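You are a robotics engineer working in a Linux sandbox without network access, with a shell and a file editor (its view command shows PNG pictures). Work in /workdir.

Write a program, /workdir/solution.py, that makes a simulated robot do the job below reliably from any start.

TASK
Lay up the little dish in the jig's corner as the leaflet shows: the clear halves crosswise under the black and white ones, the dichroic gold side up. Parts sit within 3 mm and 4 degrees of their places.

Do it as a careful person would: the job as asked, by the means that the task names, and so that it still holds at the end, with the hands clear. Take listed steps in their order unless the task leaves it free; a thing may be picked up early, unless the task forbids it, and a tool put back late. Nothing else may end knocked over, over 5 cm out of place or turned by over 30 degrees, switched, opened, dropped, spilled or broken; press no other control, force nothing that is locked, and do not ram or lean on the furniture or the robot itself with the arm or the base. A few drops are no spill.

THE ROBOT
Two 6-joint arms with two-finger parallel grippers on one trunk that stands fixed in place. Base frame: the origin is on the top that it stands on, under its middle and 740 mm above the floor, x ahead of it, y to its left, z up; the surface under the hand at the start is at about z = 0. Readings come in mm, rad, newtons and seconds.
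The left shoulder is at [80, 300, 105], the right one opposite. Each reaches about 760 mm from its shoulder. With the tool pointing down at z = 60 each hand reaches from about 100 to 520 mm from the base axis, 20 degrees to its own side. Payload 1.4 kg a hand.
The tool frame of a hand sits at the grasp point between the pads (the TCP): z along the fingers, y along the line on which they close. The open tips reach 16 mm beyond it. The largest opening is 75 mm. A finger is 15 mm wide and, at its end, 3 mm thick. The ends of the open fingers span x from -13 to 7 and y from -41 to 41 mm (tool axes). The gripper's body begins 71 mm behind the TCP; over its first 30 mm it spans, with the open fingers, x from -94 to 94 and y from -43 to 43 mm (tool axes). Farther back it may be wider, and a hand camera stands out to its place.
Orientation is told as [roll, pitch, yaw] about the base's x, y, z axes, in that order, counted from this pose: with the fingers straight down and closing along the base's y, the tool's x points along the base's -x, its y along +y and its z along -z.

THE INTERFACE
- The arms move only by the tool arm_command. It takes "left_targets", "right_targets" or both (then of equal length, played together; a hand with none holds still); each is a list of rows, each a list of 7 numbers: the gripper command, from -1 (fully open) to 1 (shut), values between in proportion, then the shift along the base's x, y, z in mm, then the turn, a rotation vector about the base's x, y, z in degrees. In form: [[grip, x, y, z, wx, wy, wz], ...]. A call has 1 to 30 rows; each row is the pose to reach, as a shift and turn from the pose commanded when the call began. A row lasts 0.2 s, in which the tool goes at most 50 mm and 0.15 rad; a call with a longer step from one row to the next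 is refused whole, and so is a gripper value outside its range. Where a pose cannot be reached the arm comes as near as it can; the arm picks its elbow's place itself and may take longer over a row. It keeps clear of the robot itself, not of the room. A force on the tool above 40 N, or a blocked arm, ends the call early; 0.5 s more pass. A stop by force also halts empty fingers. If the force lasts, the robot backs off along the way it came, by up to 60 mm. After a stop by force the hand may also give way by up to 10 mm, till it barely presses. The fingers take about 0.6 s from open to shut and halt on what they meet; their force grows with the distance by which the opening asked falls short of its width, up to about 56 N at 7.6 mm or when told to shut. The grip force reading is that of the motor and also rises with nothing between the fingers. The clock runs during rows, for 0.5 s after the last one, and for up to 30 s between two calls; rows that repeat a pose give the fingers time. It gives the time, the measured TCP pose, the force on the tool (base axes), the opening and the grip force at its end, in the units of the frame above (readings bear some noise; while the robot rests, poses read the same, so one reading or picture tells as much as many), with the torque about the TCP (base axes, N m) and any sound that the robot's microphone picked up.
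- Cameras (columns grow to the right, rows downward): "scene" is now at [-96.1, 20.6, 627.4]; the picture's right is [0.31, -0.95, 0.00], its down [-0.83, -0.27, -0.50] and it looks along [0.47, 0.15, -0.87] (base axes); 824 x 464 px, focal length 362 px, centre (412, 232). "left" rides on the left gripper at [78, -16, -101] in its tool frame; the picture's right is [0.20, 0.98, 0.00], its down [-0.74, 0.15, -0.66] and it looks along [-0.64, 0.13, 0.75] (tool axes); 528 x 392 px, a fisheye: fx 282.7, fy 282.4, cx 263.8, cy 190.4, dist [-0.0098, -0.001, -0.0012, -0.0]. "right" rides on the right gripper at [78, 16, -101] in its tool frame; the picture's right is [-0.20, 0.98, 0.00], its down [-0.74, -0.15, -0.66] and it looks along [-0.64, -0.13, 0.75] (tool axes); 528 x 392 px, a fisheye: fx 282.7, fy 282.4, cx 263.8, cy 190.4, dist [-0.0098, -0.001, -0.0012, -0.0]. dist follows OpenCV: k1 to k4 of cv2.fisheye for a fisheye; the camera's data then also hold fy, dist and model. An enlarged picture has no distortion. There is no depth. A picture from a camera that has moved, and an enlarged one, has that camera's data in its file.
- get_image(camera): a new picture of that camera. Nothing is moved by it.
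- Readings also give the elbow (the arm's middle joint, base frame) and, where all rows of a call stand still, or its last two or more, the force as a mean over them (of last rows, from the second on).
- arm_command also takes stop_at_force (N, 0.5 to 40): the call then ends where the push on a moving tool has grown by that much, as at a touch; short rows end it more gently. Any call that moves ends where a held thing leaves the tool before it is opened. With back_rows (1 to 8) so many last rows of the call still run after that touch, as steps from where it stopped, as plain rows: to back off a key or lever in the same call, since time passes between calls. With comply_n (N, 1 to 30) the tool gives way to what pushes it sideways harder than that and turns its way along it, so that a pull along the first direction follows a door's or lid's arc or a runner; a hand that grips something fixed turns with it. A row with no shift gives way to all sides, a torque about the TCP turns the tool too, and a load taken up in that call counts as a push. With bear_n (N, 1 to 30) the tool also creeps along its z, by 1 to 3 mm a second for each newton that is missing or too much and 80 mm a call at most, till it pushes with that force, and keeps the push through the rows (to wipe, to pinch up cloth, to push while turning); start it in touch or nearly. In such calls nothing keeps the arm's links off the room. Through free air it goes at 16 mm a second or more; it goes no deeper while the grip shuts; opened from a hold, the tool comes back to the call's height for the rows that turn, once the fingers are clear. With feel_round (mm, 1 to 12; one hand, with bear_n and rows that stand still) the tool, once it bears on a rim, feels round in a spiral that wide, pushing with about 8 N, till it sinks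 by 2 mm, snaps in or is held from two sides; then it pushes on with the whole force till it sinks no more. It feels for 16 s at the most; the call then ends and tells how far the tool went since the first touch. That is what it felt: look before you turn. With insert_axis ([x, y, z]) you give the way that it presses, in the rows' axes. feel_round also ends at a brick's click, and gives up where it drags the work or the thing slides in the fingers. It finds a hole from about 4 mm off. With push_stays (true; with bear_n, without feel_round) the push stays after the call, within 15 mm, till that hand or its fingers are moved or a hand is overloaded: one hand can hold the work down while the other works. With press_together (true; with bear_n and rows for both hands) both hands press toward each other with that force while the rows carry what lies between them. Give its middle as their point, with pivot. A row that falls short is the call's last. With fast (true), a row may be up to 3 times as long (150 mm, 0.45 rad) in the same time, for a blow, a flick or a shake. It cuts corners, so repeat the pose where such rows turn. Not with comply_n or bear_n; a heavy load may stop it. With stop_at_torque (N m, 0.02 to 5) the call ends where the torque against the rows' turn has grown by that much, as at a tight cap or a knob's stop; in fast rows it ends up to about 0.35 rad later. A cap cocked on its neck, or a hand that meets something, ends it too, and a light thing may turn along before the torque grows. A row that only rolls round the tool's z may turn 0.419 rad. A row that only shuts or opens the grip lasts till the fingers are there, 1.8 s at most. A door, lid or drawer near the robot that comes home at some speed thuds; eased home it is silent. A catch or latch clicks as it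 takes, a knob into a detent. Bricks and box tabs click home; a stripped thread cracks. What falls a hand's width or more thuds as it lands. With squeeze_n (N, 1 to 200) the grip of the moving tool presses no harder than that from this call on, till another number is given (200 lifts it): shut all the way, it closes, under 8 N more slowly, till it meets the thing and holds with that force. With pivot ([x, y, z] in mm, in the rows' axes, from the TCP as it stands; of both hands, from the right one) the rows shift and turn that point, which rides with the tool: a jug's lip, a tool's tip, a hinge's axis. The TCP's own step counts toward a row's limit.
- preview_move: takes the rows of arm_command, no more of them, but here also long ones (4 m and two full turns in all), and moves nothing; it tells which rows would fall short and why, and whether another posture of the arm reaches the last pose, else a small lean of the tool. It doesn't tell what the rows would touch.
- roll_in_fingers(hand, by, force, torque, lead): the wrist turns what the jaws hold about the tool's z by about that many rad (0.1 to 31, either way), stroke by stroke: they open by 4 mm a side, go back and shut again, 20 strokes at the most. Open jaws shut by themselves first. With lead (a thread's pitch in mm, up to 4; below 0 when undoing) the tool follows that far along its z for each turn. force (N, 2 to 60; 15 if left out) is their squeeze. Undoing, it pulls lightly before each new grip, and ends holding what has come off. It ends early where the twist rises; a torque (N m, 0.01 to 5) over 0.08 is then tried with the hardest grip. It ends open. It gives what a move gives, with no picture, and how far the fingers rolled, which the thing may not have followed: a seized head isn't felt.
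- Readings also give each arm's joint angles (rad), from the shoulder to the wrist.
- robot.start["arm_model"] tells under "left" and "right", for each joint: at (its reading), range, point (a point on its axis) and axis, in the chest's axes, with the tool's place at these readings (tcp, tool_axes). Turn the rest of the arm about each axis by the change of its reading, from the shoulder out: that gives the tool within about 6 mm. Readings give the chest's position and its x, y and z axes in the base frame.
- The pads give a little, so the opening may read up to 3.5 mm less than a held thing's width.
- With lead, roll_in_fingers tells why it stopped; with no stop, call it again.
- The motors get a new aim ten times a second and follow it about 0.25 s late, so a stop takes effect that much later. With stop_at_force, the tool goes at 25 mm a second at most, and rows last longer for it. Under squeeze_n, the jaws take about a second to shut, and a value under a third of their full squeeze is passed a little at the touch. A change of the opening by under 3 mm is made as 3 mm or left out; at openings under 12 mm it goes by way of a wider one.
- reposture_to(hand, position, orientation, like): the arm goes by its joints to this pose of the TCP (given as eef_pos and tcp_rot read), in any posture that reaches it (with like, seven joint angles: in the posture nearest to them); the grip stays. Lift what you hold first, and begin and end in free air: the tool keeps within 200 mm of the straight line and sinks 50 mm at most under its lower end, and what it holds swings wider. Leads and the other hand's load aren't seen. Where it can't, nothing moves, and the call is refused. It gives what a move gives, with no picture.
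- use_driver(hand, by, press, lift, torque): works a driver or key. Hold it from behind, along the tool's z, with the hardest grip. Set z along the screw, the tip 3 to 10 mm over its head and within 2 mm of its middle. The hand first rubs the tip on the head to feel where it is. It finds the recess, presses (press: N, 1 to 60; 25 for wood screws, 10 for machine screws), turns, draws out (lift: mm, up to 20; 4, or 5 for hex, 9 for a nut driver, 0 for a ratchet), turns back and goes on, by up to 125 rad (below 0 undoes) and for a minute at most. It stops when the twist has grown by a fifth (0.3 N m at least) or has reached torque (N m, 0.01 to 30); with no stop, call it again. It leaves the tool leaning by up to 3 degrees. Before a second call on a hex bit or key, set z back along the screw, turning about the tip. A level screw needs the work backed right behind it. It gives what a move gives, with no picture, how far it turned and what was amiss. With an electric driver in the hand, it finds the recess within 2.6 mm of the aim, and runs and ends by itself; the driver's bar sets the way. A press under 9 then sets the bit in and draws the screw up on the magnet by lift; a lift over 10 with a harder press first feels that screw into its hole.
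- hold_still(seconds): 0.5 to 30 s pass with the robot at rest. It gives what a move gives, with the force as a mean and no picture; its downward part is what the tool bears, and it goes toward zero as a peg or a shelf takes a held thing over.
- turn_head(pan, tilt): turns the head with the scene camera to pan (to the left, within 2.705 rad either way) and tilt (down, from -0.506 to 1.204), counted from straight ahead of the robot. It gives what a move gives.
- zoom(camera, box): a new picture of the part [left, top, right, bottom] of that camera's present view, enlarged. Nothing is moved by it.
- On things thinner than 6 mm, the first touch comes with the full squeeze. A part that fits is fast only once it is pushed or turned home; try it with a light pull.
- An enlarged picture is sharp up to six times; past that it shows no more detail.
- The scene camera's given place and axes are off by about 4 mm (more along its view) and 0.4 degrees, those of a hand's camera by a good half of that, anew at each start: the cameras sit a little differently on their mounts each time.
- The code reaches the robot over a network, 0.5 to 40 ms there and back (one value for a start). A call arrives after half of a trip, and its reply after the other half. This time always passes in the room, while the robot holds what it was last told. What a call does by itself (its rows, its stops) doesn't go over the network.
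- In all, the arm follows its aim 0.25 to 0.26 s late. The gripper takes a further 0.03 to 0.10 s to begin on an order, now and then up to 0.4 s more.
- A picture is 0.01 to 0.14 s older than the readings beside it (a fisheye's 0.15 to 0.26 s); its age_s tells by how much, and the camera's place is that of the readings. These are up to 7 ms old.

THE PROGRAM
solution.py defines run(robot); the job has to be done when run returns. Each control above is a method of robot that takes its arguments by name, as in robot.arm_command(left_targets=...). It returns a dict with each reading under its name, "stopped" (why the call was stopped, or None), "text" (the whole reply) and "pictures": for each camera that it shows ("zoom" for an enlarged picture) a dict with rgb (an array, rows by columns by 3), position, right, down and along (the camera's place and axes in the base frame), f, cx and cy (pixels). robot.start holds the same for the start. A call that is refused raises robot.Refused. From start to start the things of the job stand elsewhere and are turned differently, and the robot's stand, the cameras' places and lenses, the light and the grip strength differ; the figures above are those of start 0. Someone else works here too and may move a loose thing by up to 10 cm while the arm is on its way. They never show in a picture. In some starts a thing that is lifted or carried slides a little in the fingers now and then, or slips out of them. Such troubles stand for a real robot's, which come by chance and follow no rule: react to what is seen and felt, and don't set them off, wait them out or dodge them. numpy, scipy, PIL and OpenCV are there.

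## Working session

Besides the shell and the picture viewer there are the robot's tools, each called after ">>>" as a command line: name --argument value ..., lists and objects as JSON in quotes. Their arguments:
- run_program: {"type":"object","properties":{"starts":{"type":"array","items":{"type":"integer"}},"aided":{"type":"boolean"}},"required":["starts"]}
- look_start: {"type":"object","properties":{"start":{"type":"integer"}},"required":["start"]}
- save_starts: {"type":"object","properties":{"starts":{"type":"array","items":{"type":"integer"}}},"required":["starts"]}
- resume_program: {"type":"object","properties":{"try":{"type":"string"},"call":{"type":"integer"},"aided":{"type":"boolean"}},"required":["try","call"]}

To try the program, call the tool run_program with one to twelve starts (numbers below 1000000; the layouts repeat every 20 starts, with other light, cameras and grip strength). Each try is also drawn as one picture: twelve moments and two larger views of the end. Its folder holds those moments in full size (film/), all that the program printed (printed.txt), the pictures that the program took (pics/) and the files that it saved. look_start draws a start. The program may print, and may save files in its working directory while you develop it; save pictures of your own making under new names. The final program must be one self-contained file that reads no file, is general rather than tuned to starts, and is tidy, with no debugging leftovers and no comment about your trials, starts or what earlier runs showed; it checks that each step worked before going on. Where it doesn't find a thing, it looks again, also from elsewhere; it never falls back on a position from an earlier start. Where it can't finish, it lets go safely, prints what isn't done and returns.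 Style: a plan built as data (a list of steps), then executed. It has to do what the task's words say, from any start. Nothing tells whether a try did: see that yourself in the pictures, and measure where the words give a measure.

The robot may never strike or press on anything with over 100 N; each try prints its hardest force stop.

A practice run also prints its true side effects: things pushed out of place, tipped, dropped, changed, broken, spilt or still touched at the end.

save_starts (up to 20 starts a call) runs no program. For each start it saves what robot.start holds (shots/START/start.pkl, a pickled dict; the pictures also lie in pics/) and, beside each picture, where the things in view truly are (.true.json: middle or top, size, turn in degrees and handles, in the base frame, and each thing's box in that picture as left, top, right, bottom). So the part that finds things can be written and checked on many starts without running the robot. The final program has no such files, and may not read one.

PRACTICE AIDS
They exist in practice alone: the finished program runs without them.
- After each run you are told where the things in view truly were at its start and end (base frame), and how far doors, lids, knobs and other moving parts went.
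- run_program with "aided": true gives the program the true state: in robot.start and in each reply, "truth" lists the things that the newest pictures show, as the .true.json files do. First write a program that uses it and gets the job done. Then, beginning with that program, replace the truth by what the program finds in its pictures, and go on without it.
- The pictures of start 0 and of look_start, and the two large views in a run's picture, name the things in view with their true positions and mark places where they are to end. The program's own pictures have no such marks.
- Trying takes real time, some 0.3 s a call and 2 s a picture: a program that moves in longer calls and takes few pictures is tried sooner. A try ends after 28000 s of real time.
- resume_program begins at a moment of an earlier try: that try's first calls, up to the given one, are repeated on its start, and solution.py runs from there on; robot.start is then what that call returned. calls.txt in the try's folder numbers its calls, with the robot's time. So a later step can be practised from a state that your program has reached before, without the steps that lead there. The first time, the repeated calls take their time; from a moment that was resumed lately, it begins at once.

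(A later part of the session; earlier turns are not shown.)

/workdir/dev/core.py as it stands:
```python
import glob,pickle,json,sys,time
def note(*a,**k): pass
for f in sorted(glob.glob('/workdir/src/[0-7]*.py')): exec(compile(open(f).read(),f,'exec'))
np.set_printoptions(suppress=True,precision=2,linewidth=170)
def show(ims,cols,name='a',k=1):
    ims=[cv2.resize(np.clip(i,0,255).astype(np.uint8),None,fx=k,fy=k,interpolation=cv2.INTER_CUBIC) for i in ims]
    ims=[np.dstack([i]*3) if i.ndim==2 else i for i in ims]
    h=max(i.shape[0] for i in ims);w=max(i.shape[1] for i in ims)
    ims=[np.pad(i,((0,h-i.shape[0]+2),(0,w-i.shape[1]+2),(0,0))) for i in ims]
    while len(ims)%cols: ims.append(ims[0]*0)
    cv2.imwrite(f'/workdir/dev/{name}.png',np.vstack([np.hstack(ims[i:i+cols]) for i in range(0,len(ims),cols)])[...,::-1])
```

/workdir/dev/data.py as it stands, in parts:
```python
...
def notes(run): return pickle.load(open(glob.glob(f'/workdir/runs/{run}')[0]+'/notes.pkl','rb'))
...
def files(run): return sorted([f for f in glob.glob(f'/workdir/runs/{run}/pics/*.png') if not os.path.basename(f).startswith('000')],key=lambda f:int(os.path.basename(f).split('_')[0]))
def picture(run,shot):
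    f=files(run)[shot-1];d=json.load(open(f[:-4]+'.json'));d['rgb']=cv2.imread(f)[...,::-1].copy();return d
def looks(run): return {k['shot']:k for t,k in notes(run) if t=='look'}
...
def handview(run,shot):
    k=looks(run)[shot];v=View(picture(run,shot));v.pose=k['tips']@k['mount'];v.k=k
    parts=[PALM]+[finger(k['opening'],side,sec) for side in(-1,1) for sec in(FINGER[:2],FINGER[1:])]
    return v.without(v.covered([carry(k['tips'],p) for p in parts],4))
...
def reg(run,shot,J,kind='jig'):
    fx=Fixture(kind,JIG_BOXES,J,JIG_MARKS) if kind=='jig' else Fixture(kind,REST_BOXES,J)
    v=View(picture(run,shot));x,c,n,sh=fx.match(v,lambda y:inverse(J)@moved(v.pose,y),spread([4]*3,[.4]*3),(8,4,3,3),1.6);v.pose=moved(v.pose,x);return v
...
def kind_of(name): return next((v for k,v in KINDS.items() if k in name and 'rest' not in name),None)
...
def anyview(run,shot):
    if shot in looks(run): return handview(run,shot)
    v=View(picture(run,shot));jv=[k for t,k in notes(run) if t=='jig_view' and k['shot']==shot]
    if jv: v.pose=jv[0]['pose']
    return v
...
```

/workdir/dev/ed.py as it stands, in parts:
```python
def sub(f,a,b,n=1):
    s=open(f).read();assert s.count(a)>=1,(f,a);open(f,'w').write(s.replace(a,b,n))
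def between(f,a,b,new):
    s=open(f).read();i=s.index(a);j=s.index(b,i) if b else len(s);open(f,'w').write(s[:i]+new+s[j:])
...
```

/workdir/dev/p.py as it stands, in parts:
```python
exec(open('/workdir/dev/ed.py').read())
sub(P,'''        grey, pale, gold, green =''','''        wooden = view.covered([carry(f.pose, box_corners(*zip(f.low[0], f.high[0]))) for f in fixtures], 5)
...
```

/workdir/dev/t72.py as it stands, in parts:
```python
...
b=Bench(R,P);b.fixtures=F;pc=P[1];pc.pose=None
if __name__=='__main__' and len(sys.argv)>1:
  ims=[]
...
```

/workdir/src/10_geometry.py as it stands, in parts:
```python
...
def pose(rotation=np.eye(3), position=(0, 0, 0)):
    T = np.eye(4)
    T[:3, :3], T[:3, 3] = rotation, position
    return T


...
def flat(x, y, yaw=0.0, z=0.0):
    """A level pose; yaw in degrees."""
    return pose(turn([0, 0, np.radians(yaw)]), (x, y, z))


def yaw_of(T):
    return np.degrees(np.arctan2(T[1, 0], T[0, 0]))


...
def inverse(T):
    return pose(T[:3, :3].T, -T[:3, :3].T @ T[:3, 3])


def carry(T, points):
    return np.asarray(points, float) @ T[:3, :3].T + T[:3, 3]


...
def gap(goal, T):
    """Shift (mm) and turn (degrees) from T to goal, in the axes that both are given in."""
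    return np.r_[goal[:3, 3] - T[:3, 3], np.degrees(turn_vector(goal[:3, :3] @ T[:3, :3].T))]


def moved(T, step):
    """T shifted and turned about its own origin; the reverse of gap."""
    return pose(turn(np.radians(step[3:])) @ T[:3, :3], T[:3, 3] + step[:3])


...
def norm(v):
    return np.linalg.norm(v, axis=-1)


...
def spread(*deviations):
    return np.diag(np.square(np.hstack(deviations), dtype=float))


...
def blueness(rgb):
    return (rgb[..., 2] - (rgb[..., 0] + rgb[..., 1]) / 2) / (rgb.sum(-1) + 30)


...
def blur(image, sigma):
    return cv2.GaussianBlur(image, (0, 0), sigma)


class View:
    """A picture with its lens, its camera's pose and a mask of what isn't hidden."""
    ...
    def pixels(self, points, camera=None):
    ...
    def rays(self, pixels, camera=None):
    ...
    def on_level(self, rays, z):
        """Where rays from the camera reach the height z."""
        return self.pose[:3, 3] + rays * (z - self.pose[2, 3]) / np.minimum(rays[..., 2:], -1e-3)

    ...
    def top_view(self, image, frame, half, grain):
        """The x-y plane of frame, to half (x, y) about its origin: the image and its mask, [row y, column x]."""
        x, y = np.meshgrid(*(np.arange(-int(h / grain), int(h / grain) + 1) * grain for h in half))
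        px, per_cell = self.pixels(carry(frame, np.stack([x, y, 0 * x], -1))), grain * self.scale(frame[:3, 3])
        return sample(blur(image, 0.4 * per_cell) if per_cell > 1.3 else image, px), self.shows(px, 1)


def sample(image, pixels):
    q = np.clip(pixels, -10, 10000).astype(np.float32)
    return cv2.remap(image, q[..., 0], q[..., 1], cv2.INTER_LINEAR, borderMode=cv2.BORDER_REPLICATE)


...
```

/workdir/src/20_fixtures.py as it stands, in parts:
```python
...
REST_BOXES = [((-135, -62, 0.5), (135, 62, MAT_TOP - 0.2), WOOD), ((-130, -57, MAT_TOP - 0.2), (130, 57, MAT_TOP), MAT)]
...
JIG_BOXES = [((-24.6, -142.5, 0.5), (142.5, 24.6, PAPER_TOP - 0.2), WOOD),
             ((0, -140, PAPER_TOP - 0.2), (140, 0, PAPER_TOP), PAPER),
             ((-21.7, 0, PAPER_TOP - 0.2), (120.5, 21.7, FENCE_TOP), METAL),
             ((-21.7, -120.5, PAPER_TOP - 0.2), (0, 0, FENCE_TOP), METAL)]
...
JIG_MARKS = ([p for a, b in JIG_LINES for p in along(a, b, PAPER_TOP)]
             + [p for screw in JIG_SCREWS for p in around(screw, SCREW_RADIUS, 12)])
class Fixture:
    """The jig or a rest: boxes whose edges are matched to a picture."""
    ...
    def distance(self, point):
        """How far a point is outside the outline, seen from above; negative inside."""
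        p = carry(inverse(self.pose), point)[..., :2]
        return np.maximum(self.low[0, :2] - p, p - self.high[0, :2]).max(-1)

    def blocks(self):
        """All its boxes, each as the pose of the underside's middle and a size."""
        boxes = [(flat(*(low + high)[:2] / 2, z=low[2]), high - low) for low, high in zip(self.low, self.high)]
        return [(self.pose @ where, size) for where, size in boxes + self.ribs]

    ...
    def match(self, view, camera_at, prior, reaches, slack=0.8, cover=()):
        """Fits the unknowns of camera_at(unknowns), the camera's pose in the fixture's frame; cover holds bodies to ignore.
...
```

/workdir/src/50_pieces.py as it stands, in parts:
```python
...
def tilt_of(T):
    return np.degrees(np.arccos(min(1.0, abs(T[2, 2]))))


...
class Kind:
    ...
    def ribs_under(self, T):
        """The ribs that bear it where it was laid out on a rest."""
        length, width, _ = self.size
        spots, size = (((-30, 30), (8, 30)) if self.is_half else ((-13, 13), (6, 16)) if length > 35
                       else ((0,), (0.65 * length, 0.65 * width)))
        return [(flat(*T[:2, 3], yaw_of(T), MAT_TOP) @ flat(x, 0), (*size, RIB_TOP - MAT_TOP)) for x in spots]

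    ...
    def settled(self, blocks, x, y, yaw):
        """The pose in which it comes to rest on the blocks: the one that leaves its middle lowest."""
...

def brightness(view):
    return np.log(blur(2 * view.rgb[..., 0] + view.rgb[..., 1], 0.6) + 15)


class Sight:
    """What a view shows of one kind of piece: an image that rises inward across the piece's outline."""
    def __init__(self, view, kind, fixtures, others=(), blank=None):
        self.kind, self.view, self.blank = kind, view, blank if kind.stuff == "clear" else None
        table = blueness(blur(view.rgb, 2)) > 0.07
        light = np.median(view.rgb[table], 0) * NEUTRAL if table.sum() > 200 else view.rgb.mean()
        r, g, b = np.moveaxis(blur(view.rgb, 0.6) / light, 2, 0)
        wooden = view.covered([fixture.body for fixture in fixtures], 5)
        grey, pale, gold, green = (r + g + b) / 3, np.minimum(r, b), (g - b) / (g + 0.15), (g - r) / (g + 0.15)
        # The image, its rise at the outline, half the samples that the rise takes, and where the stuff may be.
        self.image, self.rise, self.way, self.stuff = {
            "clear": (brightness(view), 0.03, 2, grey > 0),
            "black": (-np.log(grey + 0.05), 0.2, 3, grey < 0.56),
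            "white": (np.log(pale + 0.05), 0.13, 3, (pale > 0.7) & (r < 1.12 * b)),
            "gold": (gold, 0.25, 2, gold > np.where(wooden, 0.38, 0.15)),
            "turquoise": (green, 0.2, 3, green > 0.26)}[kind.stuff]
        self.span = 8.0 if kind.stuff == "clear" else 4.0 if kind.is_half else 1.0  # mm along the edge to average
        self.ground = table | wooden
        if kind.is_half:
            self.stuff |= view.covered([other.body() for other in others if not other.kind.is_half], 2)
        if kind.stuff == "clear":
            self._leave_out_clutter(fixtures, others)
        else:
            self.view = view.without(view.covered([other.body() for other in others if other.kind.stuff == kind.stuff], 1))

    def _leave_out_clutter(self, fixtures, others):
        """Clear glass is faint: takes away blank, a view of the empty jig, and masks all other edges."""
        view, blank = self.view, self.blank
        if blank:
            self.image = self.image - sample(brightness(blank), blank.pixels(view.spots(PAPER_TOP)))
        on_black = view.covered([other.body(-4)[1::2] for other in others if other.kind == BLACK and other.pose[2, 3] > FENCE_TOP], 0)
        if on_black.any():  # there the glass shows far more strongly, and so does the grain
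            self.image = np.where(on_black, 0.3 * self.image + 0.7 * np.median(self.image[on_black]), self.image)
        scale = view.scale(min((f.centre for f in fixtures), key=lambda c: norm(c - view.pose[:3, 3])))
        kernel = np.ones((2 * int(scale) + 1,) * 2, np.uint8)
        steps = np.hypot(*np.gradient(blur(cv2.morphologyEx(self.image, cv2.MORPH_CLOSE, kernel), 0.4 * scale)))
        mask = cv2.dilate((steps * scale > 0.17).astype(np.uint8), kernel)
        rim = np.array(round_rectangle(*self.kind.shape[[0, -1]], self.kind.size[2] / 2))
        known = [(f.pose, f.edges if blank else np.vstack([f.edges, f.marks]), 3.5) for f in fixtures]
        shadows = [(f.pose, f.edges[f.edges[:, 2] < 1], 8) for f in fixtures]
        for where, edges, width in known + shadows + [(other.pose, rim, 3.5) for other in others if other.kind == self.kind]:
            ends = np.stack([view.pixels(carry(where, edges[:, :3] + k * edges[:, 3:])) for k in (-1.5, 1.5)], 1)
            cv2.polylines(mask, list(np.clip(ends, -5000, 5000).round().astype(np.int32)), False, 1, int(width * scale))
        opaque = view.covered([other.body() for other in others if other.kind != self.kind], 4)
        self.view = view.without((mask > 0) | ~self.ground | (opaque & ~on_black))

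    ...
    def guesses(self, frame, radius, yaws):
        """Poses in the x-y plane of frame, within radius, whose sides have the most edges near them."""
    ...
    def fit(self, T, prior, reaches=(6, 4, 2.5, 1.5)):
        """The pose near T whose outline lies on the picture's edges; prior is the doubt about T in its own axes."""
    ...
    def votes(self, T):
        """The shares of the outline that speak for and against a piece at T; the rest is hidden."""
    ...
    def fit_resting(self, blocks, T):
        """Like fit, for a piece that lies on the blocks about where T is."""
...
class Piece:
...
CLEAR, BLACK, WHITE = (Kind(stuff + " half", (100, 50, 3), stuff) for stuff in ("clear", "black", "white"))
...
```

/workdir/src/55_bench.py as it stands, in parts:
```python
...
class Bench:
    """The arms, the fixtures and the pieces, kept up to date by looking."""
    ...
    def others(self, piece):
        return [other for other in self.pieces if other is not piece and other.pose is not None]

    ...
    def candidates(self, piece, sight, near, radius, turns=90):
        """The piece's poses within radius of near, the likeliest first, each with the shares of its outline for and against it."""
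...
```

```bash
cd /workdir; cat > dev/r454.py <<'E'
exec(open('/workdir/dev/data.py').read())
ref='030_start414';run='034_start454'
N=notes(ref);stock=[k for t,k in N if t=='stock'][0]
F=[Fixture('jig',JIG_BOXES,stock['fixtures'][0],JIG_MARKS)]+[Fixture('rest',REST_BOXES,T) for T in stock['fixtures'][1:]]
P=[Piece(kind_of(n),T) for n,T in stock['pieces']]
for rest in F[1:]:
    rest.ribs=[(inverse(rest.pose)@w,s) for p in P if rest.distance(p.pose[:3,3])<0 for w,s in p.kind.ribs_under(p.pose)]
P[0].pose=F[0].pose@flat(52,-25,0,12)
fs={int(os.path.basename(f).split('_')[0]):f for f in files(run)}
shot={n:i+1 for i,n in enumerate(sorted(fs))}
v0=View(picture(run,shot[44]));E=gap(reg(run,shot[44],F[0].pose).pose,v0.pose)
def zv(n):
    v=View(picture(run,shot[n]));v.pose=moved(v.pose,E);return v
st=pickle.load(open(sorted(glob.glob('/workdir/shots/*/start.pkl'))[0],'rb'))
class R: start=st
b=Bench(R,P);b.fixtures=F;pc=P[1];pc.pose=None
E
cat > dev/t75.py <<'E'
exec(open('/workdir/dev/r454.py').read())
print(E,[f.pose[:2,3] for f in F],[ (p.kind.name,p.pose[:3,3].round()) for p in P if p.pose is not None][:3])
ims=[]
for n in (170,171,169):
    v=zv(n);s=Sight(v,CLEAR,F,b.others(pc))
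    T=CLEAR.settled(b.blocks(pc),309,220,-45-10)
    for yaw in (-45,-55):
        T=CLEAR.settled(b.blocks(pc),309,220,yaw);U=s.fit_resting(b.blocks(pc),T);U2=s.fit(T,spread(5,5,5,10,10,6))
        print(n,'settled',T[:3,3],tilt_of(T).round(1),np.round(s.votes(T),2),'fit',U[:3,3],round(yaw_of(U)),tilt_of(U).round(1),np.round(s.votes(U),2),'free',U2[:3,3],round(yaw_of(U2)),tilt_of(U2).round(1),np.round(s.votes(U2),2))
    c=v.on_level(v.rays(np.array([412.,232])),14)
    C=list(islice(b.candidates(pc,s,pose(position=c),125),3))
    print(n,c.round()[:2],[(T[:3,3].round().astype(int).tolist(),round(yaw_of(T)),round(float(p),2),round(float(q),2)) for T,p,q in C])
    T=flat(309,220,0,14)
    for im in (s.image, np.log(blur(v.rgb[...,0],.6)+6)-np.log(blur(v.rgb[...,2],.6)+6), np.log(blur(v.rgb[...,2],.6)+6), ):
        t,seen=s.view.top_view(im.astype(np.float32),T,(90,90),.5)
        ims.append((np.clip(128+(blur(t,.7)-np.median(t[200:300,250:340]))*500,0,255)*(.6+.4*seen))[::-1])
show(ims[:6],3)
E
python3 dev/t75.py
```

```text
[-0.32 -0.44  0.75 -0.09 -0.06  0.11] [array([345.3 , 102.53]), array([274.82, 304.26]), array([ 248.36, -278.02])] [('clear half', array([321.,  50.,  12.])), ('black half', array([234., 224.,  19.])), ('white half', array([ 200., -190.,   19.]))]
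170 settled [309.  220.   14.8] 19.1 [0.17 0.47] fit [311.91 220.18  14.14] -49 18.1 [0.21 0.47] free [309.17 217.6   14.04] -48 19.4 [0.24 0.41]
170 settled [309.  220.   14.4] 19.1 [0.03 0.66] fit [313.19 218.2   13.38] -57 17.9 [0.13 0.66] free [310.74 217.69  14.62] -56 25.5 [0.3  0.51]
170 [344. 260.] [([227, 209, 22], -30, 0.34, 0.26), ([255, 279, 20], 62, 0.38, 0.35), ([258, 245, 20], -30, 0.37, 0.37)]
171 settled [309.  220.   14.8] 19.1 [0.14 0.5 ] fit [309.62 217.69  14.61] -50 20.0 [0.24 0.42] free [309.93 217.94  14.45] -50 20.3 [0.22 0.45]
171 settled [309.  220.   14.4] 19.1 [0.05 0.64] fit [303.04 210.92  15.49] -52 18.3 [0.4  0.27] free [307.6  214.77  12.86] -54 19.9 [0.24 0.49]
171 [344.  93.] [([259, 41, 12], 90, 0.89, 0.0), ([308, 42, 15], -90, 0.5, 0.0), ([284, 17, 14], 0, 0.48, 0.32)]
169 settled [309.  220.   14.8] 19.1 [0.13 0.55] fit [309.19 217.53  14.64] -49 19.5 [0.23 0.44] free [310.17 218.91  15.11] -48 18.1 [0.22 0.48]
169 settled [309.  220.   14.4] 19.1 [0.09 0.6 ] fit [303.61 214.93  15.72] -60 21.0 [0.11 0.58] free [306.33 215.29  11.28] -59 19.8 [0.16 0.53]
169 [274. 178.] [([257, 67, 15], 92, 0.51, 0.27), ([284, 64, 14], -1, 0.49, 0.33), ([306, 66, 17], -89, 0.33, 0.18)]
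```

View /workdir/dev/a.png

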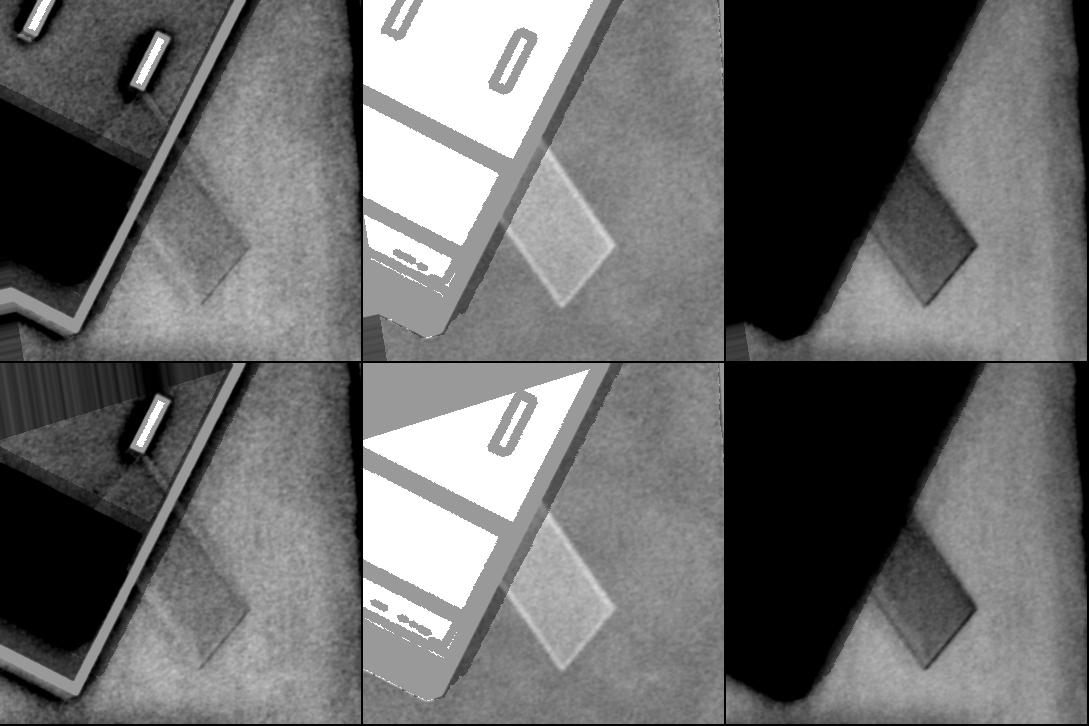

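```bash
cd /workdir; sed -n 80,96p src/10_geometry.py; cat dev/ed.py; cat > dev/t76.py <<'E'
exec(open('/workdir/dev/data.py').read())
for d in sorted(glob.glob('/workdir/runs/*/notes.pkl')):
    run=d.split('/')[-2]
    if int(run[:3])<18: continue
    N=notes(run);st=[k for t,k in N if t=='stock']
    if not st or 'fixtures' not in st[0]: continue
    F=[Fixture('jig',JIG_BOXES,st[0]['fixtures'][0],JIG_MARKS)]+[Fixture('rest',REST_BOXES,T) for T in st[0]['fixtures'][1:]]
    out=[]
    for t,k in N:
        if t in('confirm','search') and k['name']=='clear half' and 'pose' in k and k['pro']>.4 and k['contra']<.5*k['pro']:
            p=carry(k['pose'],CLEAR.sole);share=(np.min([f.distance(p) for f in F],0)>0).mean()
            if share>.25: out.append((k['shot'],t[0],round(float(k['pro']),2),round(float(share),1),round(tilt_of(k['pose']))))
    if out: print(run,out[:9])
E
python3 dev/t76.py
```

```text
        x = x - covariance @ (J.T @ (w * r) + pull @ x)
    return x, residuals(x), covariance


# ---------------------------------------------------------------- pictures

def blueness(rgb):
    return (rgb[..., 2] - (rgb[..., 0] + rgb[..., 1]) / 2) / (rgb.sum(-1) + 30)


def ramp(value, low, high):
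    return np.clip((value - low) / (high - low), 0, 1)


def blur(image, sigma):
    return cv2.GaussianBlur(image, (0, 0), sigma)

def sub(f,a,b,n=1):
    s=open(f).read();assert s.count(a)>=1,(f,a);open(f,'w').write(s.replace(a,b,n))
def between(f,a,b,new):
    s=open(f).read();i=s.index(a);j=s.index(b,i) if b else len(s);open(f,'w').write(s[:i]+new+s[j:])
G,F,S,K,A,P,B,W,J=['/workdir/src/'+n+'.py' for n in '10_geometry 20_fixtures 25_survey 30_kinematics 40_arm 50_pieces 55_bench 60_work 70_job'.split()]
026_start252 [(32, 's', 0.61, 0.9, 13), (56, 's', 0.63, 0.9, 13), (58, 'c', 0.57, 0.9, 13), (58, 's', 0.58, 0.9, 12)]
027_start210 [(91, 'c', 0.52, 0.5, 3), (92, 'c', 0.53, 0.5, 3)]
027_start311 [(29, 's', 0.71, 0.3, 0)]
028_start327 [(43, 's', 0.67, 0.7, 14), (44, 'c', 0.61, 0.7, 14), (44, 's', 0.62, 0.7, 14), (45, 'c', 0.71, 0.7, 14)]
029_start360 [(88, 's', 0.5, 0.6, 18), (89, 's', 0.5, 0.6, 15), (91, 's', 0.5, 0.6, 17), (93, 's', 0.6, 0.6, 16), (117, 's', 0.6, 0.6, 17), (119, 'c', 0.57, 0.6, 17), (120, 'c', 0.55, 0.6, 17)]
029_start364 [(31, 's', 0.61, 0.6, 17), (36, 's', 0.63, 0.6, 18), (60, 's', 0.62, 0.6, 17), (62, 'c', 0.59, 0.6, 17), (62, 's', 0.6, 0.6, 18), (63, 'c', 0.66, 0.6, 18), (85, 's', 0.72, 0.5, 17), (87, 'c', 0.75, 0.5, 17), (88, 'c', 0.75, 0.5, 17)]
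029_start371 [(29, 's', 0.48, 0.7, 14), (30, 'c', 0.65, 0.7, 14), (31, 'c', 0.51, 0.7, 14)]
033_start436 [(27, 's', 0.72, 1.0, 0), (32, 'c', 0.55, 1.0, 0), (32, 's', 0.55, 1.0, 0), (33, 'c', 0.5, 1.0, 0), (34, 'c', 0.46, 1.0, 0)]
```

```bash
cd /workdir; cat > dev/e80.py <<'E'
exec(open('/workdir/dev/ed.py').read())
sub(P,'''def brightness(view):
    return np.log(blur(2 * view.rgb[..., 0] + view.rgb[..., 1], 0.6) + 15)
''','''def glass_image(view):
    """An image in which the rim of clear glass is dark: the brightness, but on the table, which the glass greys, its blue."""
    r, g, b = np.moveaxis(blur(view.rgb, 0.6), 2, 0)
    brightness, blue = np.log(2 * r + g + 15), np.log((b + 5) / (r + 5))
    table = cv2.erode((blueness(blur(view.rgb, 1)) > 0.07).astype(np.uint8), np.ones((5, 5))) > 0
    return np.where(table, blue + np.median((brightness - blue)[table]), brightness) if table.any() else brightness
''')
sub(P,'"clear": (brightness(view),','"clear": (glass_image(view),')
sub(P,'sample(brightness(blank),','sample(glass_image(blank),')
E
python3 dev/e80.py; grep -n "brightness" src/*.py; cat > dev/t77.py <<'E'
exec(open('/workdir/dev/data.py').read())
new=glass_image
def old(view): return np.log(blur(2 * view.rgb[..., 0] + view.rgb[..., 1], 0.6) + 15)
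def setup(run):
    stock=[k for t,k in notes(run) if t=='stock'][0]
    F=[Fixture('jig',JIG_BOXES,stock['fixtures'][0],JIG_MARKS)]+[Fixture('rest',REST_BOXES,T) for T in stock['fixtures'][1:]]
    P=[Piece(kind_of(n),T) for n,T in stock['pieces'] if T is not None]
    for rest in F[1:]:
        rest.ribs=[(inverse(rest.pose)@w,s) for p in P if rest.distance(p.pose[:3,3])<0 for w,s in p.kind.ribs_under(p.pose)]
    return F,[p for p in P if p.kind!=CLEAR]
def view_of(run,shot):
    if shot in looks(run): return handview(run,shot)
    v=View(picture(run,shot));jv=[k for t,k in notes(run) if t=='jig_view' and k['shot']<=shot][-1]
    v.pose=moved(v.pose,gap(jv['pose'],View(picture(run,jv['shot'])).pose));return v
CASES={'026_start252':(32,56,58),'027_start210':(91,92),'028_start327':(43,44,45),'029_start360':(88,91,93,117,119),'029_start364':(31,36,62,85,87),'029_start371':(29,30,31),'033_start436':(27,32,34)}
if __name__=='__main__' and len(sys.argv)==1:
  ims=[]
  for run,shots in CASES.items():
    F,P=setup(run);blocks=[b for f in F for b in f.blocks()]+[p.block for p in P]
    for sh in shots:
        k=max([k for t,k in notes(run) if t in('confirm','search') and k['shot']==sh and k['name']=='clear half'],key=lambda k:k['pro']-k['contra'])
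        v=view_of(run,sh);row=[]
        for cue in (old,new):
            glass_image=cue;s=Sight(v,CLEAR,F,P);U=s.fit_resting(blocks,k['pose']);row+=[np.round(s.votes(U),2),gap(U,k['pose']).round(1)[[0,1,5]]]
        print(run,sh,'hand' if v.fisheye is not None else 'head',*row)
        T=flat(*k['pose'][:2,3],yaw_of(k['pose']),k['pose'][2,3]);t,seen=s.view.top_view(s.image.astype(np.float32),T,(70,45),.6)
        im=(np.clip(128+(t-np.median(t))*400,0,255)*(.6+.4*seen))[::-1];im=np.dstack([im]*3).astype(np.uint8).copy();cv2.putText(im,f'{run[-3:]}:{sh}',(3,14),0,.45,(255,255,0),1);ims.append(im)
  show(ims,5)
E
python3 dev/t77.py
```

```text
src/50_pieces.py:111:    """An image in which the rim of clear glass is dark: the brightness, but on the table, which the glass greys, its blue."""
src/50_pieces.py:113:    brightness, blue = np.log(2 * r + g + 15), np.log((b + 5) / (r + 5))
src/50_pieces.py:115:    return np.where(table, blue + np.median((brightness - blue)[table]), brightness) if table.any() else brightness
026_start252 32 hand [0.61 0.08] [ 0.1 -0.   0.3] [0.39 0.26] [-1.7  2.4  0.3]
026_start252 56 hand [0.44 0.19] [1.6 0.  1.1] [0.09 0.5 ] [-0.9 -0.3  2.2]
026_start252 58 hand [0.58 0.18] [-0.   0.  -0.1] [0.48 0.25] [-0.7  0.6 -0.6]
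027_start210 91 hand [0.52 0.01] [ 0.1 -0.1 -0. ] [0.42 0.11] [-0.5 -0.5 -0.2]
027_start210 92 hand [0.53 0.01] [-0.2 -0.  -0.5] [0.55 0.01] [-0.7 -0.6  0.1]
028_start327 43 head [0.61 0.03] [-0.1  0.1 -0.2] [0.62 0.  ] [0.2 0.2 0.4]
028_start327 44 hand [0.61 0.12] [-0.  -0.1  0. ] [0.54 0.17] [ 0.4 -0.3  0.2]
028_start327 45 hand [0.72 0.02] [-0.1 -0.1  0.5] [0.71 0.01] [ 0.6 -0.6  0.1]
029_start360 88 head [0.5  0.01] [-0.1  0.4 -0.8] [0.51 0.  ] [ 0.7 -0.2 -0.5]
029_start360 91 head [0.5 0. ] [0.1 0.1 0.1] [0.5 0. ] [ 0.8 -0.6  0.5]
029_start360 93 hand [0.58 0.  ] [ 0.1 -0.  -0.5] [0.4  0.19] [ 1.  -0.1  0.3]
029_start360 117 hand [0. 0.] [1.2 2.7 1.6] [0. 0.] [1.2 2.7 1.6]
029_start360 119 hand [0.53 0.1 ] [-0.1 -0.1 -0.4] [0.61 0.01] [ 0.7  0.4 -0.5]
029_start364 31 head [0.58 0.15] [-0.2 -0.1  0.3] [0.72 0.  ] [-0.5 -0.1  0.6]
029_start364 36 hand [0.63 0.1 ] [ 0.  -0.  -0.2] [0.48 0.24] [-0.3 -0.3  0.5]
029_start364 62 hand [0.59 0.16] [ 0.  -0.  -0.1] [0.55 0.2 ] [-0.4 -0.2  0.2]
029_start364 85 head [0.72 0.  ] [-0.   0.1 -0.1] [0.71 0.  ] [-0.3 -0.3  0.6]
029_start364 87 hand [0.75 0.01] [-0.3 -0.5  1.2] [0.7  0.04] [ 0.4 -0.1  1. ]
029_start371 29 head [0.46 0.18] [-0.1 -0.  -0.2] [0.61 0.02] [0.4 0.  0.6]
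029_start371 30 hand [0.64 0.  ] [0.1 0.5 0.8] [0.64 0.  ] [ 0.2 -1.   0.4]
029_start371 31 hand [0.45 0.05] [0.5 0.  0.1] [0.5 0. ] [-0.1 -0.5  0.5]
033_start436 27 head [0.68 0.06] [ 0.1 -0.  -0. ] [0.61 0.16] [ 0.1  0.9 -0.1]
033_start436 32 hand [0.55 0.13] [ 0.   0.1 -0.1] [0.47 0.2 ] [-0.5 -0.2  0.3]
033_start436 34 hand [0.46 0.2 ] [ 0.  0. -0.] [0.68 0.  ] [-0.5 -0.3  0.3]
```

View /workdir/dev/a.png

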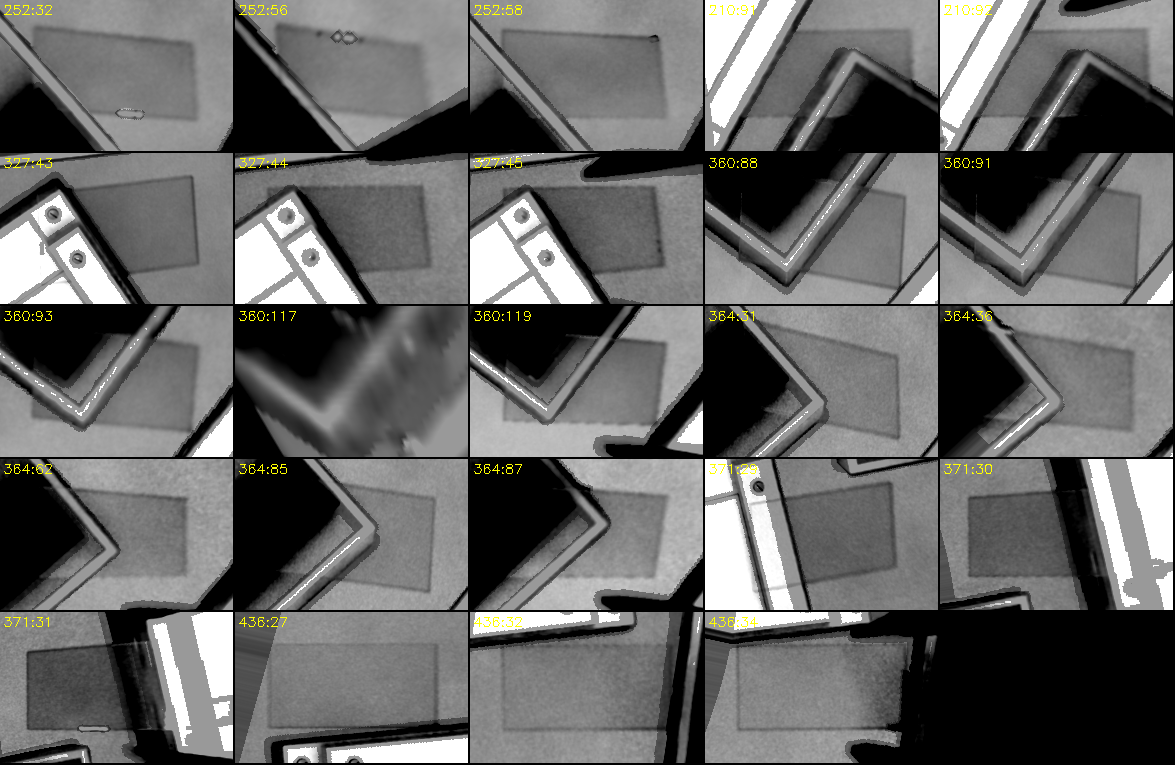

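```bash
cd /workdir; cat > dev/t78.py <<'E'
import sys;sys.argv.append('x')
exec(open('/workdir/dev/t77.py').read())
def make(gain):
    def f(view):
        r, g, b = np.moveaxis(blur(view.rgb, 0.6), 2, 0)
        brightness, grey = np.log(2 * r + g + 15), gain*np.log((r + 5) / (b + 5))
        table = cv2.erode((blueness(blur(view.rgb, 1)) > 0.07).astype(np.uint8), np.ones((5, 5))) > 0
        return np.where(table, grey + np.median((brightness - grey)[table]), brightness) if table.any() else brightness
    return f
cues=[old,make(1),make(1.5),make(2)]
for run,shots in CASES.items():
    F,P=setup(run);blocks=[b for f in F for b in f.blocks()]+[p.block for p in P]
    for sh in shots:
        k=max([k for t,k in notes(run) if t in('confirm','search') and k['shot']==sh and k['name']=='clear half'],key=lambda k:k['pro']-k['contra'])
        v=view_of(run,sh);row=[]
        for cue in cues:
            glass_image=cue;s=Sight(v,CLEAR,F,P);U=s.fit_resting(blocks,k['pose']);row+=['%.2f/%.2f'%s.votes(U)]
        print(run[-3:],sh,'hand' if v.fisheye is not None else 'head',*row,gap(U,k['pose']).round(1)[[0,1,5]])
exec(open('/workdir/dev/r454.py').read().split('\n',1)[1])
for n in sorted(fs):
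    if 170<=n<=215 and 'zoom' in fs[n]:
        v=zv(n);c=v.on_level(v.rays(np.array([412.,232])),14);row=[]
        for cue in cues:
            glass_image=cue;s=Sight(v,CLEAR,F,b.others(pc))
            C=list(islice(b.candidates(pc,s,pose(position=c),125),3))
            C=sorted(C,key=lambda c:2*c[2]-c[1])
            row.append('(%d,%d %.2f/%.2f)'%(*C[0][0][:2,3],*C[0][1:]) if C and C[0][1]>.2 else '-')
        print(n,c.round()[:2],*row)
E
time python3 dev/t78.py
```

```text
252 32 hand 0.61/0.08 0.64/0.06 0.65/0.05 0.66/0.04 [ 0.5 -2.4 -1. ]
252 56 hand 0.44/0.19 0.44/0.14 0.52/0.07 0.53/0.02 [-0.9 -0.1 -1.8]
252 58 hand 0.58/0.18 0.68/0.08 0.70/0.07 0.70/0.06 [ 1.8 -2.3 -0.8]
210 91 hand 0.52/0.01 0.45/0.06 0.44/0.04 0.45/0.04 [-1.4 -0.6  1.4]
210 92 hand 0.53/0.01 0.50/0.02 0.51/0.01 0.51/0.01 [-1.7 -0.7  1.1]
327 43 head 0.61/0.03 0.62/0.00 0.62/0.00 0.60/0.00 [-0.8 -0.3 -0.5]
327 44 hand 0.61/0.12 0.70/0.04 0.70/0.03 0.71/0.03 [-0.7  0.3  0.1]
327 45 hand 0.72/0.02 0.73/0.00 0.73/0.00 0.71/0.00 [-0.6  0.   0.2]
360 88 head 0.50/0.01 0.48/0.02 0.47/0.02 0.43/0.01 [-0.6  0.7 -0.5]
360 91 head 0.50/0.00 0.48/0.02 0.47/0.02 0.47/0.01 [-0.7  0.3  0.6]
360 93 hand 0.58/0.00 0.60/0.01 0.56/0.04 0.57/0.02 [ 0.2 -1.7 -0.5]
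360 117 hand 0.00/0.00 0.00/0.00 0.00/0.00 0.00/0.00 [1.2 2.7 1.6]
360 119 hand 0.53/0.10 0.53/0.10 0.53/0.09 0.47/0.09 [-0.6 -0.1 -0.7]
364 31 head 0.58/0.15 0.74/0.00 0.74/0.00 0.62/0.05 [-1.6 -1.8  1.4]
364 36 hand 0.63/0.10 0.71/0.02 0.74/0.01 0.73/0.01 [-0.5 -1.3 -2.2]
364 62 hand 0.59/0.16 0.74/0.01 0.75/0.00 0.72/0.00 [ 0.  -0.1 -0. ]
364 85 head 0.72/0.00 0.71/0.00 0.70/0.00 0.58/0.01 [-0.3 -0.5 -1.5]
364 87 hand 0.75/0.01 0.74/0.01 0.73/0.01 0.70/0.01 [-0.7 -0.9  0.9]
371 29 head 0.46/0.18 0.62/0.01 0.61/0.02 0.51/0.01 [-0.1  1.2  0. ]
371 30 hand 0.64/0.00 0.65/0.00 0.64/0.00 0.59/0.03 [-0.5  0.8  0.9]
371 31 hand 0.45/0.05 0.43/0.07 0.43/0.07 0.45/0.01 [-1.9 -1.5  2.1]
436 27 head 0.68/0.06 0.64/0.18 0.71/0.08 0.62/0.04 [-1.2  1.9 -0.1]
436 32 hand 0.55/0.13 0.62/0.14 0.65/0.10 0.66/0.07 [ 0.9 -0.2  2.4]
436 34 hand 0.46/0.20 0.55/0.19 0.58/0.13 0.62/0.07 [1.2 0.4 1.3]
170 [344. 260.] (226,209 0.34/0.26) (226,209 0.34/0.27) (226,209 0.34/0.27) (304,208 0.64/0.08)
171 [344.  93.] (259,41 0.89/0.00) (259,41 0.89/0.00) (259,41 0.89/0.00) (259,41 0.89/0.00)
174 [174. 261.] (221,212 0.28/0.00) (221,212 0.28/0.00) (221,212 0.28/0.00) (221,212 0.28/0.00)
176 [174.  94.] (259,41 0.84/0.00) (259,41 0.84/0.00) (259,41 0.84/0.00) (259,41 0.84/0.00)
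182 [485. 260.] (381,277 0.33/0.53) (386,204 0.29/0.63) (386,204 0.22/0.61) (511,394 0.43/0.55)
183 [484.  92.] (396,53 0.42/0.40) - - -
185 [344. 428.] - - - -
186 [174. 428.] - - - (73,467 0.24/0.49)
188 [345. -81.] (307,41 0.48/0.00) (307,41 0.48/0.00) (307,41 0.48/0.00) (307,41 0.48/0.00)
189 [175. -80.] (209,41 0.65/0.17) (208,41 0.43/0.05) (208,41 0.43/0.05) (208,41 0.43/0.04)
192 [483. 427.] - - (614,434 0.25/0.52) (513,395 0.41/0.57)
194 [485. -81.] (398,-18 0.34/0.34) - - -
196 [344. 594.] - - - (425,685 0.22/0.26)
197 [174. 596.] - - - (123,683 0.22/0.35)
200 [ 348. -263.] - - - -
202 [ 178. -266.] (199,-301 0.26/0.25) - - -
205 [482. 593.] - (597,681 0.31/0.48) (595,681 0.34/0.48) (580,681 0.45/0.53)
207 [ 487. -263.] - - - -
210 [ 348. -437.] - - - -
211 [ 179. -439.] (208,-318 0.26/0.23) - - -
212 [ 490. -435.] - - - -
213 [ 346. -584.] - - - -
214 [ 158. -475.] - - - -
215 [ 491. -605.] - - - -
real	4m19.398s
user	5m27.156s
sys	0m16.786s
```

```bash
cd /workdir; cat > dev/r454.py <<'E'
exec(open('/workdir/dev/data.py').read())
ref='030_start414';run='034_start454'
N=notes(ref);stock=[k for t,k in N if t=='stock'][0]
F=[Fixture('jig',JIG_BOXES,stock['fixtures'][0],JIG_MARKS)]+[Fixture('rest',REST_BOXES,T) for T in stock['fixtures'][1:]]
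P=[Piece(kind_of(n),T) for n,T in stock['pieces']]
for rest in F[1:]:
    rest.ribs=[(inverse(rest.pose)@w,s) for p in P if rest.distance(p.pose[:3,3])<0 for w,s in p.kind.ribs_under(p.pose)]
P[0].pose=F[0].pose@flat(52,-25,0,12)
fs={int(os.path.basename(f).split('_')[0]):f for f in files(run)}
shot={n:i+1 for i,n in enumerate(sorted(fs))}
E=np.zeros(6)
def zv(n):
    v=View(picture(run,shot[n]));v.pose=moved(v.pose,E);return v
for f in F:
    close=min((zv(n) for n in (12,13,14,15)),key=lambda v:norm(v.pixels(f.centre)-v.centre));was=f.pose
    for _ in range(2):
        x,_,count,share=f.match(close,lambda v:inverse(f.pose@flat(*v))@close.pose,spread(8,8,4),(16,8,5,4,3),slack=1.6);f.pose=f.pose@flat(*x)
    for p in P:
        if f.distance(p.pose[:3,3])<0: p.pose=f.pose@inverse(was)@p.pose
st=pickle.load(open(sorted(glob.glob('/workdir/shots/*/start.pkl'))[0],'rb'))
class R: start=st
b=Bench(R,P);b.fixtures=F;pc=P[1];pc.pose=None
E
cat > dev/e81.py <<'E'
exec(open('/workdir/dev/ed.py').read())
between(P,'def glass_image','class Sight','''def glass_image(view):
    """The image in which clear glass shows best: the brightness, but on the table how much the glass greys its blue."""
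    r, g, b = np.moveaxis(blur(view.rgb, 0.6), 2, 0)
    brightness, greyness = np.log(2 * r + g + 15), 1.5 * np.log((r + 5) / (b + 5))
    table = cv2.erode((blueness(blur(view.rgb, 1)) > 0.07).astype(np.uint8), np.ones((5, 5))) > 0
    return np.where(table, greyness + np.median((brightness - greyness)[table]), brightness) if table.any() else brightness


''')
E
python3 dev/e81.py; cat > dev/t75.py <<'E'
exec(open('/workdir/dev/r454.py').read())
print([f.pose[:2,3] for f in F],[ (p.kind.name,p.pose[:3,3].round()) for p in P if p.pose is not None][:3])
ims=[]
for n in (170,171,169):
    v=zv(n);s=Sight(v,CLEAR,F,b.others(pc))
    T=CLEAR.settled(b.blocks(pc),309,220,-48);U=s.fit_resting(b.blocks(pc),T);U2=s.fit(T,spread(5,5,5,10,10,6))
    print(n,'fit',U[:3,3],round(yaw_of(U)),tilt_of(U).round(1),np.round(s.votes(U),2),'free',U2[:3,3],round(yaw_of(U2)),tilt_of(U2).round(1),np.round(s.votes(U2),2))
    c=v.on_level(v.rays(np.array([412.,232])),14) if n!=169 else np.array([300,230,14.])
    G=s.guesses(flat(*c[:2],0,15.5),125,np.arange(-90,91,3.));print('  guesses',[(*T[:2,3].round().astype(int).tolist(),round(yaw_of(T))) for T in G])
    C=list(islice(b.candidates(pc,s,pose(position=c),125),3))
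    print('  ',c.round()[:2],[(T[:3,3].round().astype(int).tolist(),round(yaw_of(T)),round(float(p),2),round(float(q),2)) for T,p,q in C])
    T=flat(309,220,0,14);t,seen=s.view.top_view(s.image.astype(np.float32),T,(90,90),.45)
    im=(np.clip(128+(blur(t,.7)-np.median(t[200:300,300:380]))*300,0,255)*(.6+.4*seen));im=np.dstack([im]*3).astype(np.uint8).copy()
    q=(v.on_level(carry(U,CLEAR.shape)-v.pose[:3,3],14)[:,:2]-[309,220])/.45+200
    cv2.polylines(im,[cv2.convexHull(q.round().astype(np.int32))],True,(255,0,0),1);ims.append(im[::-1])
show(ims,3)
E
python3 dev/t75.py
```

```text
[array([334.93,  91.76]), array([272.61, 306.59]), array([ 248.36, -278.02])] [('clear half', array([310.,  40.,  12.])), ('black half', array([231., 226.,  19.])), ('white half', array([ 200., -190.,   19.]))]
170 fit [306.07 212.    14.82] -51 19.1 [0.52 0.21] free [311.2  219.57  15.92] -50 20.3 [0.25 0.46]
  guesses [(228, 215, -30), (300, 208, -54), (422, 275, -87), (260, 283, 63), (240, 208, -30), (259, 255, -30), (422, 260, -87), (424, 217, -84)]
   [343. 260.] [([303, 209, 15], -46, 0.68, 0.05), ([223, 212, 22], -30, 0.33, 0.25), ([255, 280, 18], 60, 0.36, 0.36)]
171 fit [306.49 213.89  14.78] -53 19.8 [0.48 0.27] free [310.37 218.27  14.88] -53 24.3 [0.25 0.46]
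  guesses [(256, 43, -90), (432, 82, -87), (433, 55, -87), (431, 96, -87), (431, 110, -87), (429, 135, -87), (427, 163, -87), (429, 149, -87)]
   [343.  93.] [([256, 44, 12], -90, 0.32, 0.0), ([443, 84, 0], -86, 0.0, 1.0), ([439, 166, 0], -87, 0.0, 1.0)]
169 fit [311.05 219.65  13.89] -47 18.1 [0.25 0.45] free [310.47 219.08  14.63] -50 21.8 [0.26 0.46]
  guesses [(223, 219, -30), (210, 226, -30), (236, 211, -30), (198, 234, -30), (221, 183, -27), (300, 208, -54), (260, 283, 60), (260, 254, -30)]
   [300. 230.] [([302, 209, 15], -46, 0.71, 0.03), ([219, 216, 22], -33, 0.31, 0.18), ([258, 246, 20], -29, 0.45, 0.34)]
```

View /workdir/dev/a.png

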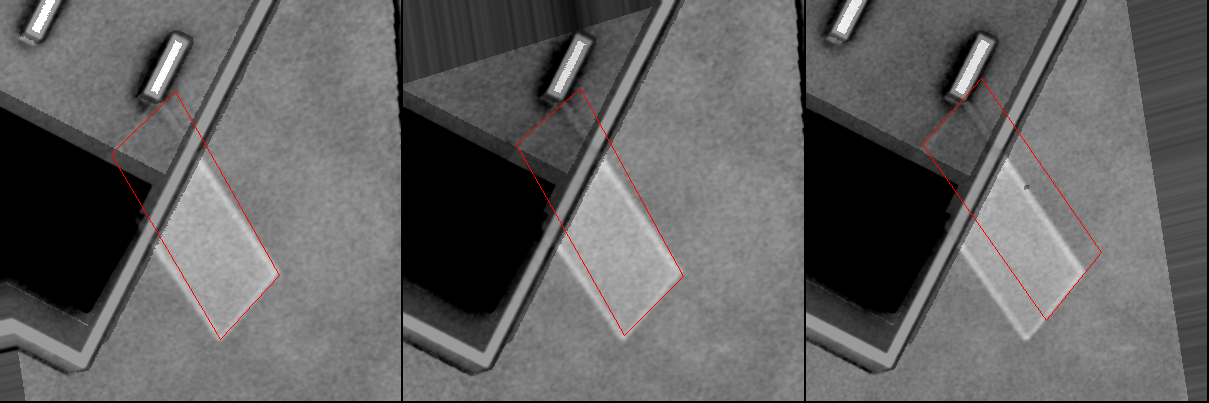

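```bash
cd /workdir; sed -n 155,168p runs/034_start454/calls.txt | cut -c1-170; sed -n 1,75p src/40_arm.py; cat dev/n.py
```

```text
155 236.3 s zoom
156 240.3 s arm_command
157 240.3 s zoom
158 242.3 s zoom
159 246.3 s arm_command
160 246.4 s zoom
161 248.2 s zoom
162 251.6 s arm_command
163 251.6 s zoom
164 255.0 s arm_command
165 255.1 s zoom
166 258.6 s arm_command
167 258.7 s zoom
168 260.2 s zoom
# ---------------------------------------------------------------- an arm, steered by its own camera

FRICTION = np.radians([0.05, 0.14, 0.08, 0.06, 0.07, 0.06])  # how far each joint's aim is made to lead it
FINGER = [(0, (-5.3, 5.6), 2.8), (-18, (-21.2, 6.4), 5.4), (-71, (-71, 8), 24)]  # sections: z, x span, thickness
FINGER_EDGE = [(5.6, 0), (0, 0)] + [(-5.3 + 0.88 * z, z) for z in range(0, -25, -4)]  # x and z along its end and back
PAD_OVERHANG = 1.6  # the fingers touch this much before their seen ends do
PALM = box_corners((-95, 11), (-65, 65), (-82, -126))
LOST = spread([15] * 3, [4] * 3)  # the doubt about a pose that only the readings tell
ERRORS = spread(np.radians([1, 1, 1, 2, 2, 2]), [8] * 3)  # the doubt about the joints' zeros and the place of the arm's foot
NEAR_REACHES, WIDE_REACHES = (14, 8, 4, 3, 3), (40, 30, 20, 12, 6, 4, 3, 3)  # in pixels, for each round of a match
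LINK_END = box_corners(*[(-40, 40)] * 3)
TRAVEL_HEIGHT = 48.0
TOUCH, LIGHT_TOUCH = 5.5, 2.5  # the strain that tells of a touch, and the strain at which the hand rests lightly
PARK_BEARINGS = (20, -30, 55)  # outward from straight ahead; the first is the usual one


class Trouble(Exception):
    """A step didn't work."""


def finger(opening, side, sections):
    return np.vstack([box_corners(xs, (side * opening / 2, side * (opening / 2 + thickness)), (z - PAD_OVERHANG,))
                      for z, xs, thickness in sections])


def hand_parts(opening):
    return [PALM] + [finger(opening, side, part) for side in (-1, 1) for part in (FINGER[:2], FINGER[1:])]


def pointing_down(x, y, z, yaw):
    """Fingertips at a place; at yaw 0 they close along y and the camera is on the robot's side."""
    return flat(x, y, yaw, z) @ pose(TOOL_DOWN)


class Arm:
    """Poses are those of the fingertips in the base frame: the readings, corrected by the last picture."""

    def __init__(self, robot, side):
        self.robot, self.side, self.linkage = robot, side, Linkage(robot.start, side)
        self.reply, self.joints, self.grip = robot.start, self.linkage.home, -1.0
        self.lead, self.bias, self.doubt = np.zeros(6), np.zeros(6), LOST
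        self.knowledge, self.evidence = np.linalg.inv(ERRORS), np.zeros(len(ERRORS))  # normal equations for those errors
        self.mount = inverse(self.linkage.tip) @ View(robot.start["pictures"][side]).pose
        self.mount_match, self.landmark, self.parked, self.load = 0.6, None, None, None
        self.strain = 0.0  # how much of the downward way asked for the hand hasn't gone

    @property
    def pose(self):
        return self.linkage.forward(self.joints + self.bias)[0]

    @property
    def opening(self):
        return self.reply[self.side + "_opening"]

    def _command(self, rows, first_grip=None, **options):
        rows = [[float(v) for v in (self.grip if k or first_grip is None else first_grip, *row)] for k, row in enumerate(rows)]
        try:
            self.reply = self.robot.arm_command(**{self.side + "_targets": rows}, **options)
        except self.robot.Refused as refusal:
            raise Trouble(f"a move was refused: {refusal}")
        joints = self.linkage.solve(tip_reading(self.reply, self.side), np.array(self.reply[self.side + "_joint angles"])[JOINTS])
        note("move", side=self.side, last=np.array(rows[-1]), n=len(rows), stopped=self.reply["stopped"], reply=self.reply)  #DEV
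        self.joints = self.joints if joints is None else joints

    def follow(self, path, first_grip=None):
        """Plays poses as rows, each joint's aim leading by its friction."""
        def aim(q, lead):
            return self.linkage.forward(q - self.bias + lead)[0] @ inverse(TIP)

        start, q, lead, rows = self.pose, self.joints + self.bias, self.lead, []
        origin = aim(q, lead)
        for goal in path:
            following = self.linkage.solve(goal, q)
            if following is None:
                raise Trouble("out of reach")
"""python3 dev/n.py run from to [tags...] : compact notes"""
import pickle,sys,glob,numpy as np
np.set_printoptions(suppress=True,precision=1,linewidth=200)
N=pickle.load(open(glob.glob(f'/workdir/runs/{sys.argv[1]}')[0]+'/notes.pkl','rb'));a,b=int(sys.argv[2]),int(sys.argv[3]);tags=sys.argv[4:]
skip={x[1:] for x in tags if x[0]=='-'}|{'move','truth','look','fixture','jig_view','mount'};tags=[x for x in tags if x[0]!='-']
for t,k in N:
    if a<=k['call']<=b and (t in tags if tags else t not in skip):
        f=lambda v:f'{v:.2f}' if isinstance(v,(float,np.floating)) else ' '.join(str(v).split())
        print(f"{k['call']}/{k['shot']}",t,*[f(v) if x in('name','why') else f'{x}={f(v)}' for x,v in k.items() if x not in('shot','call','reply','cover') and not(isinstance(v,np.ndarray) and v.ndim>1)])
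```

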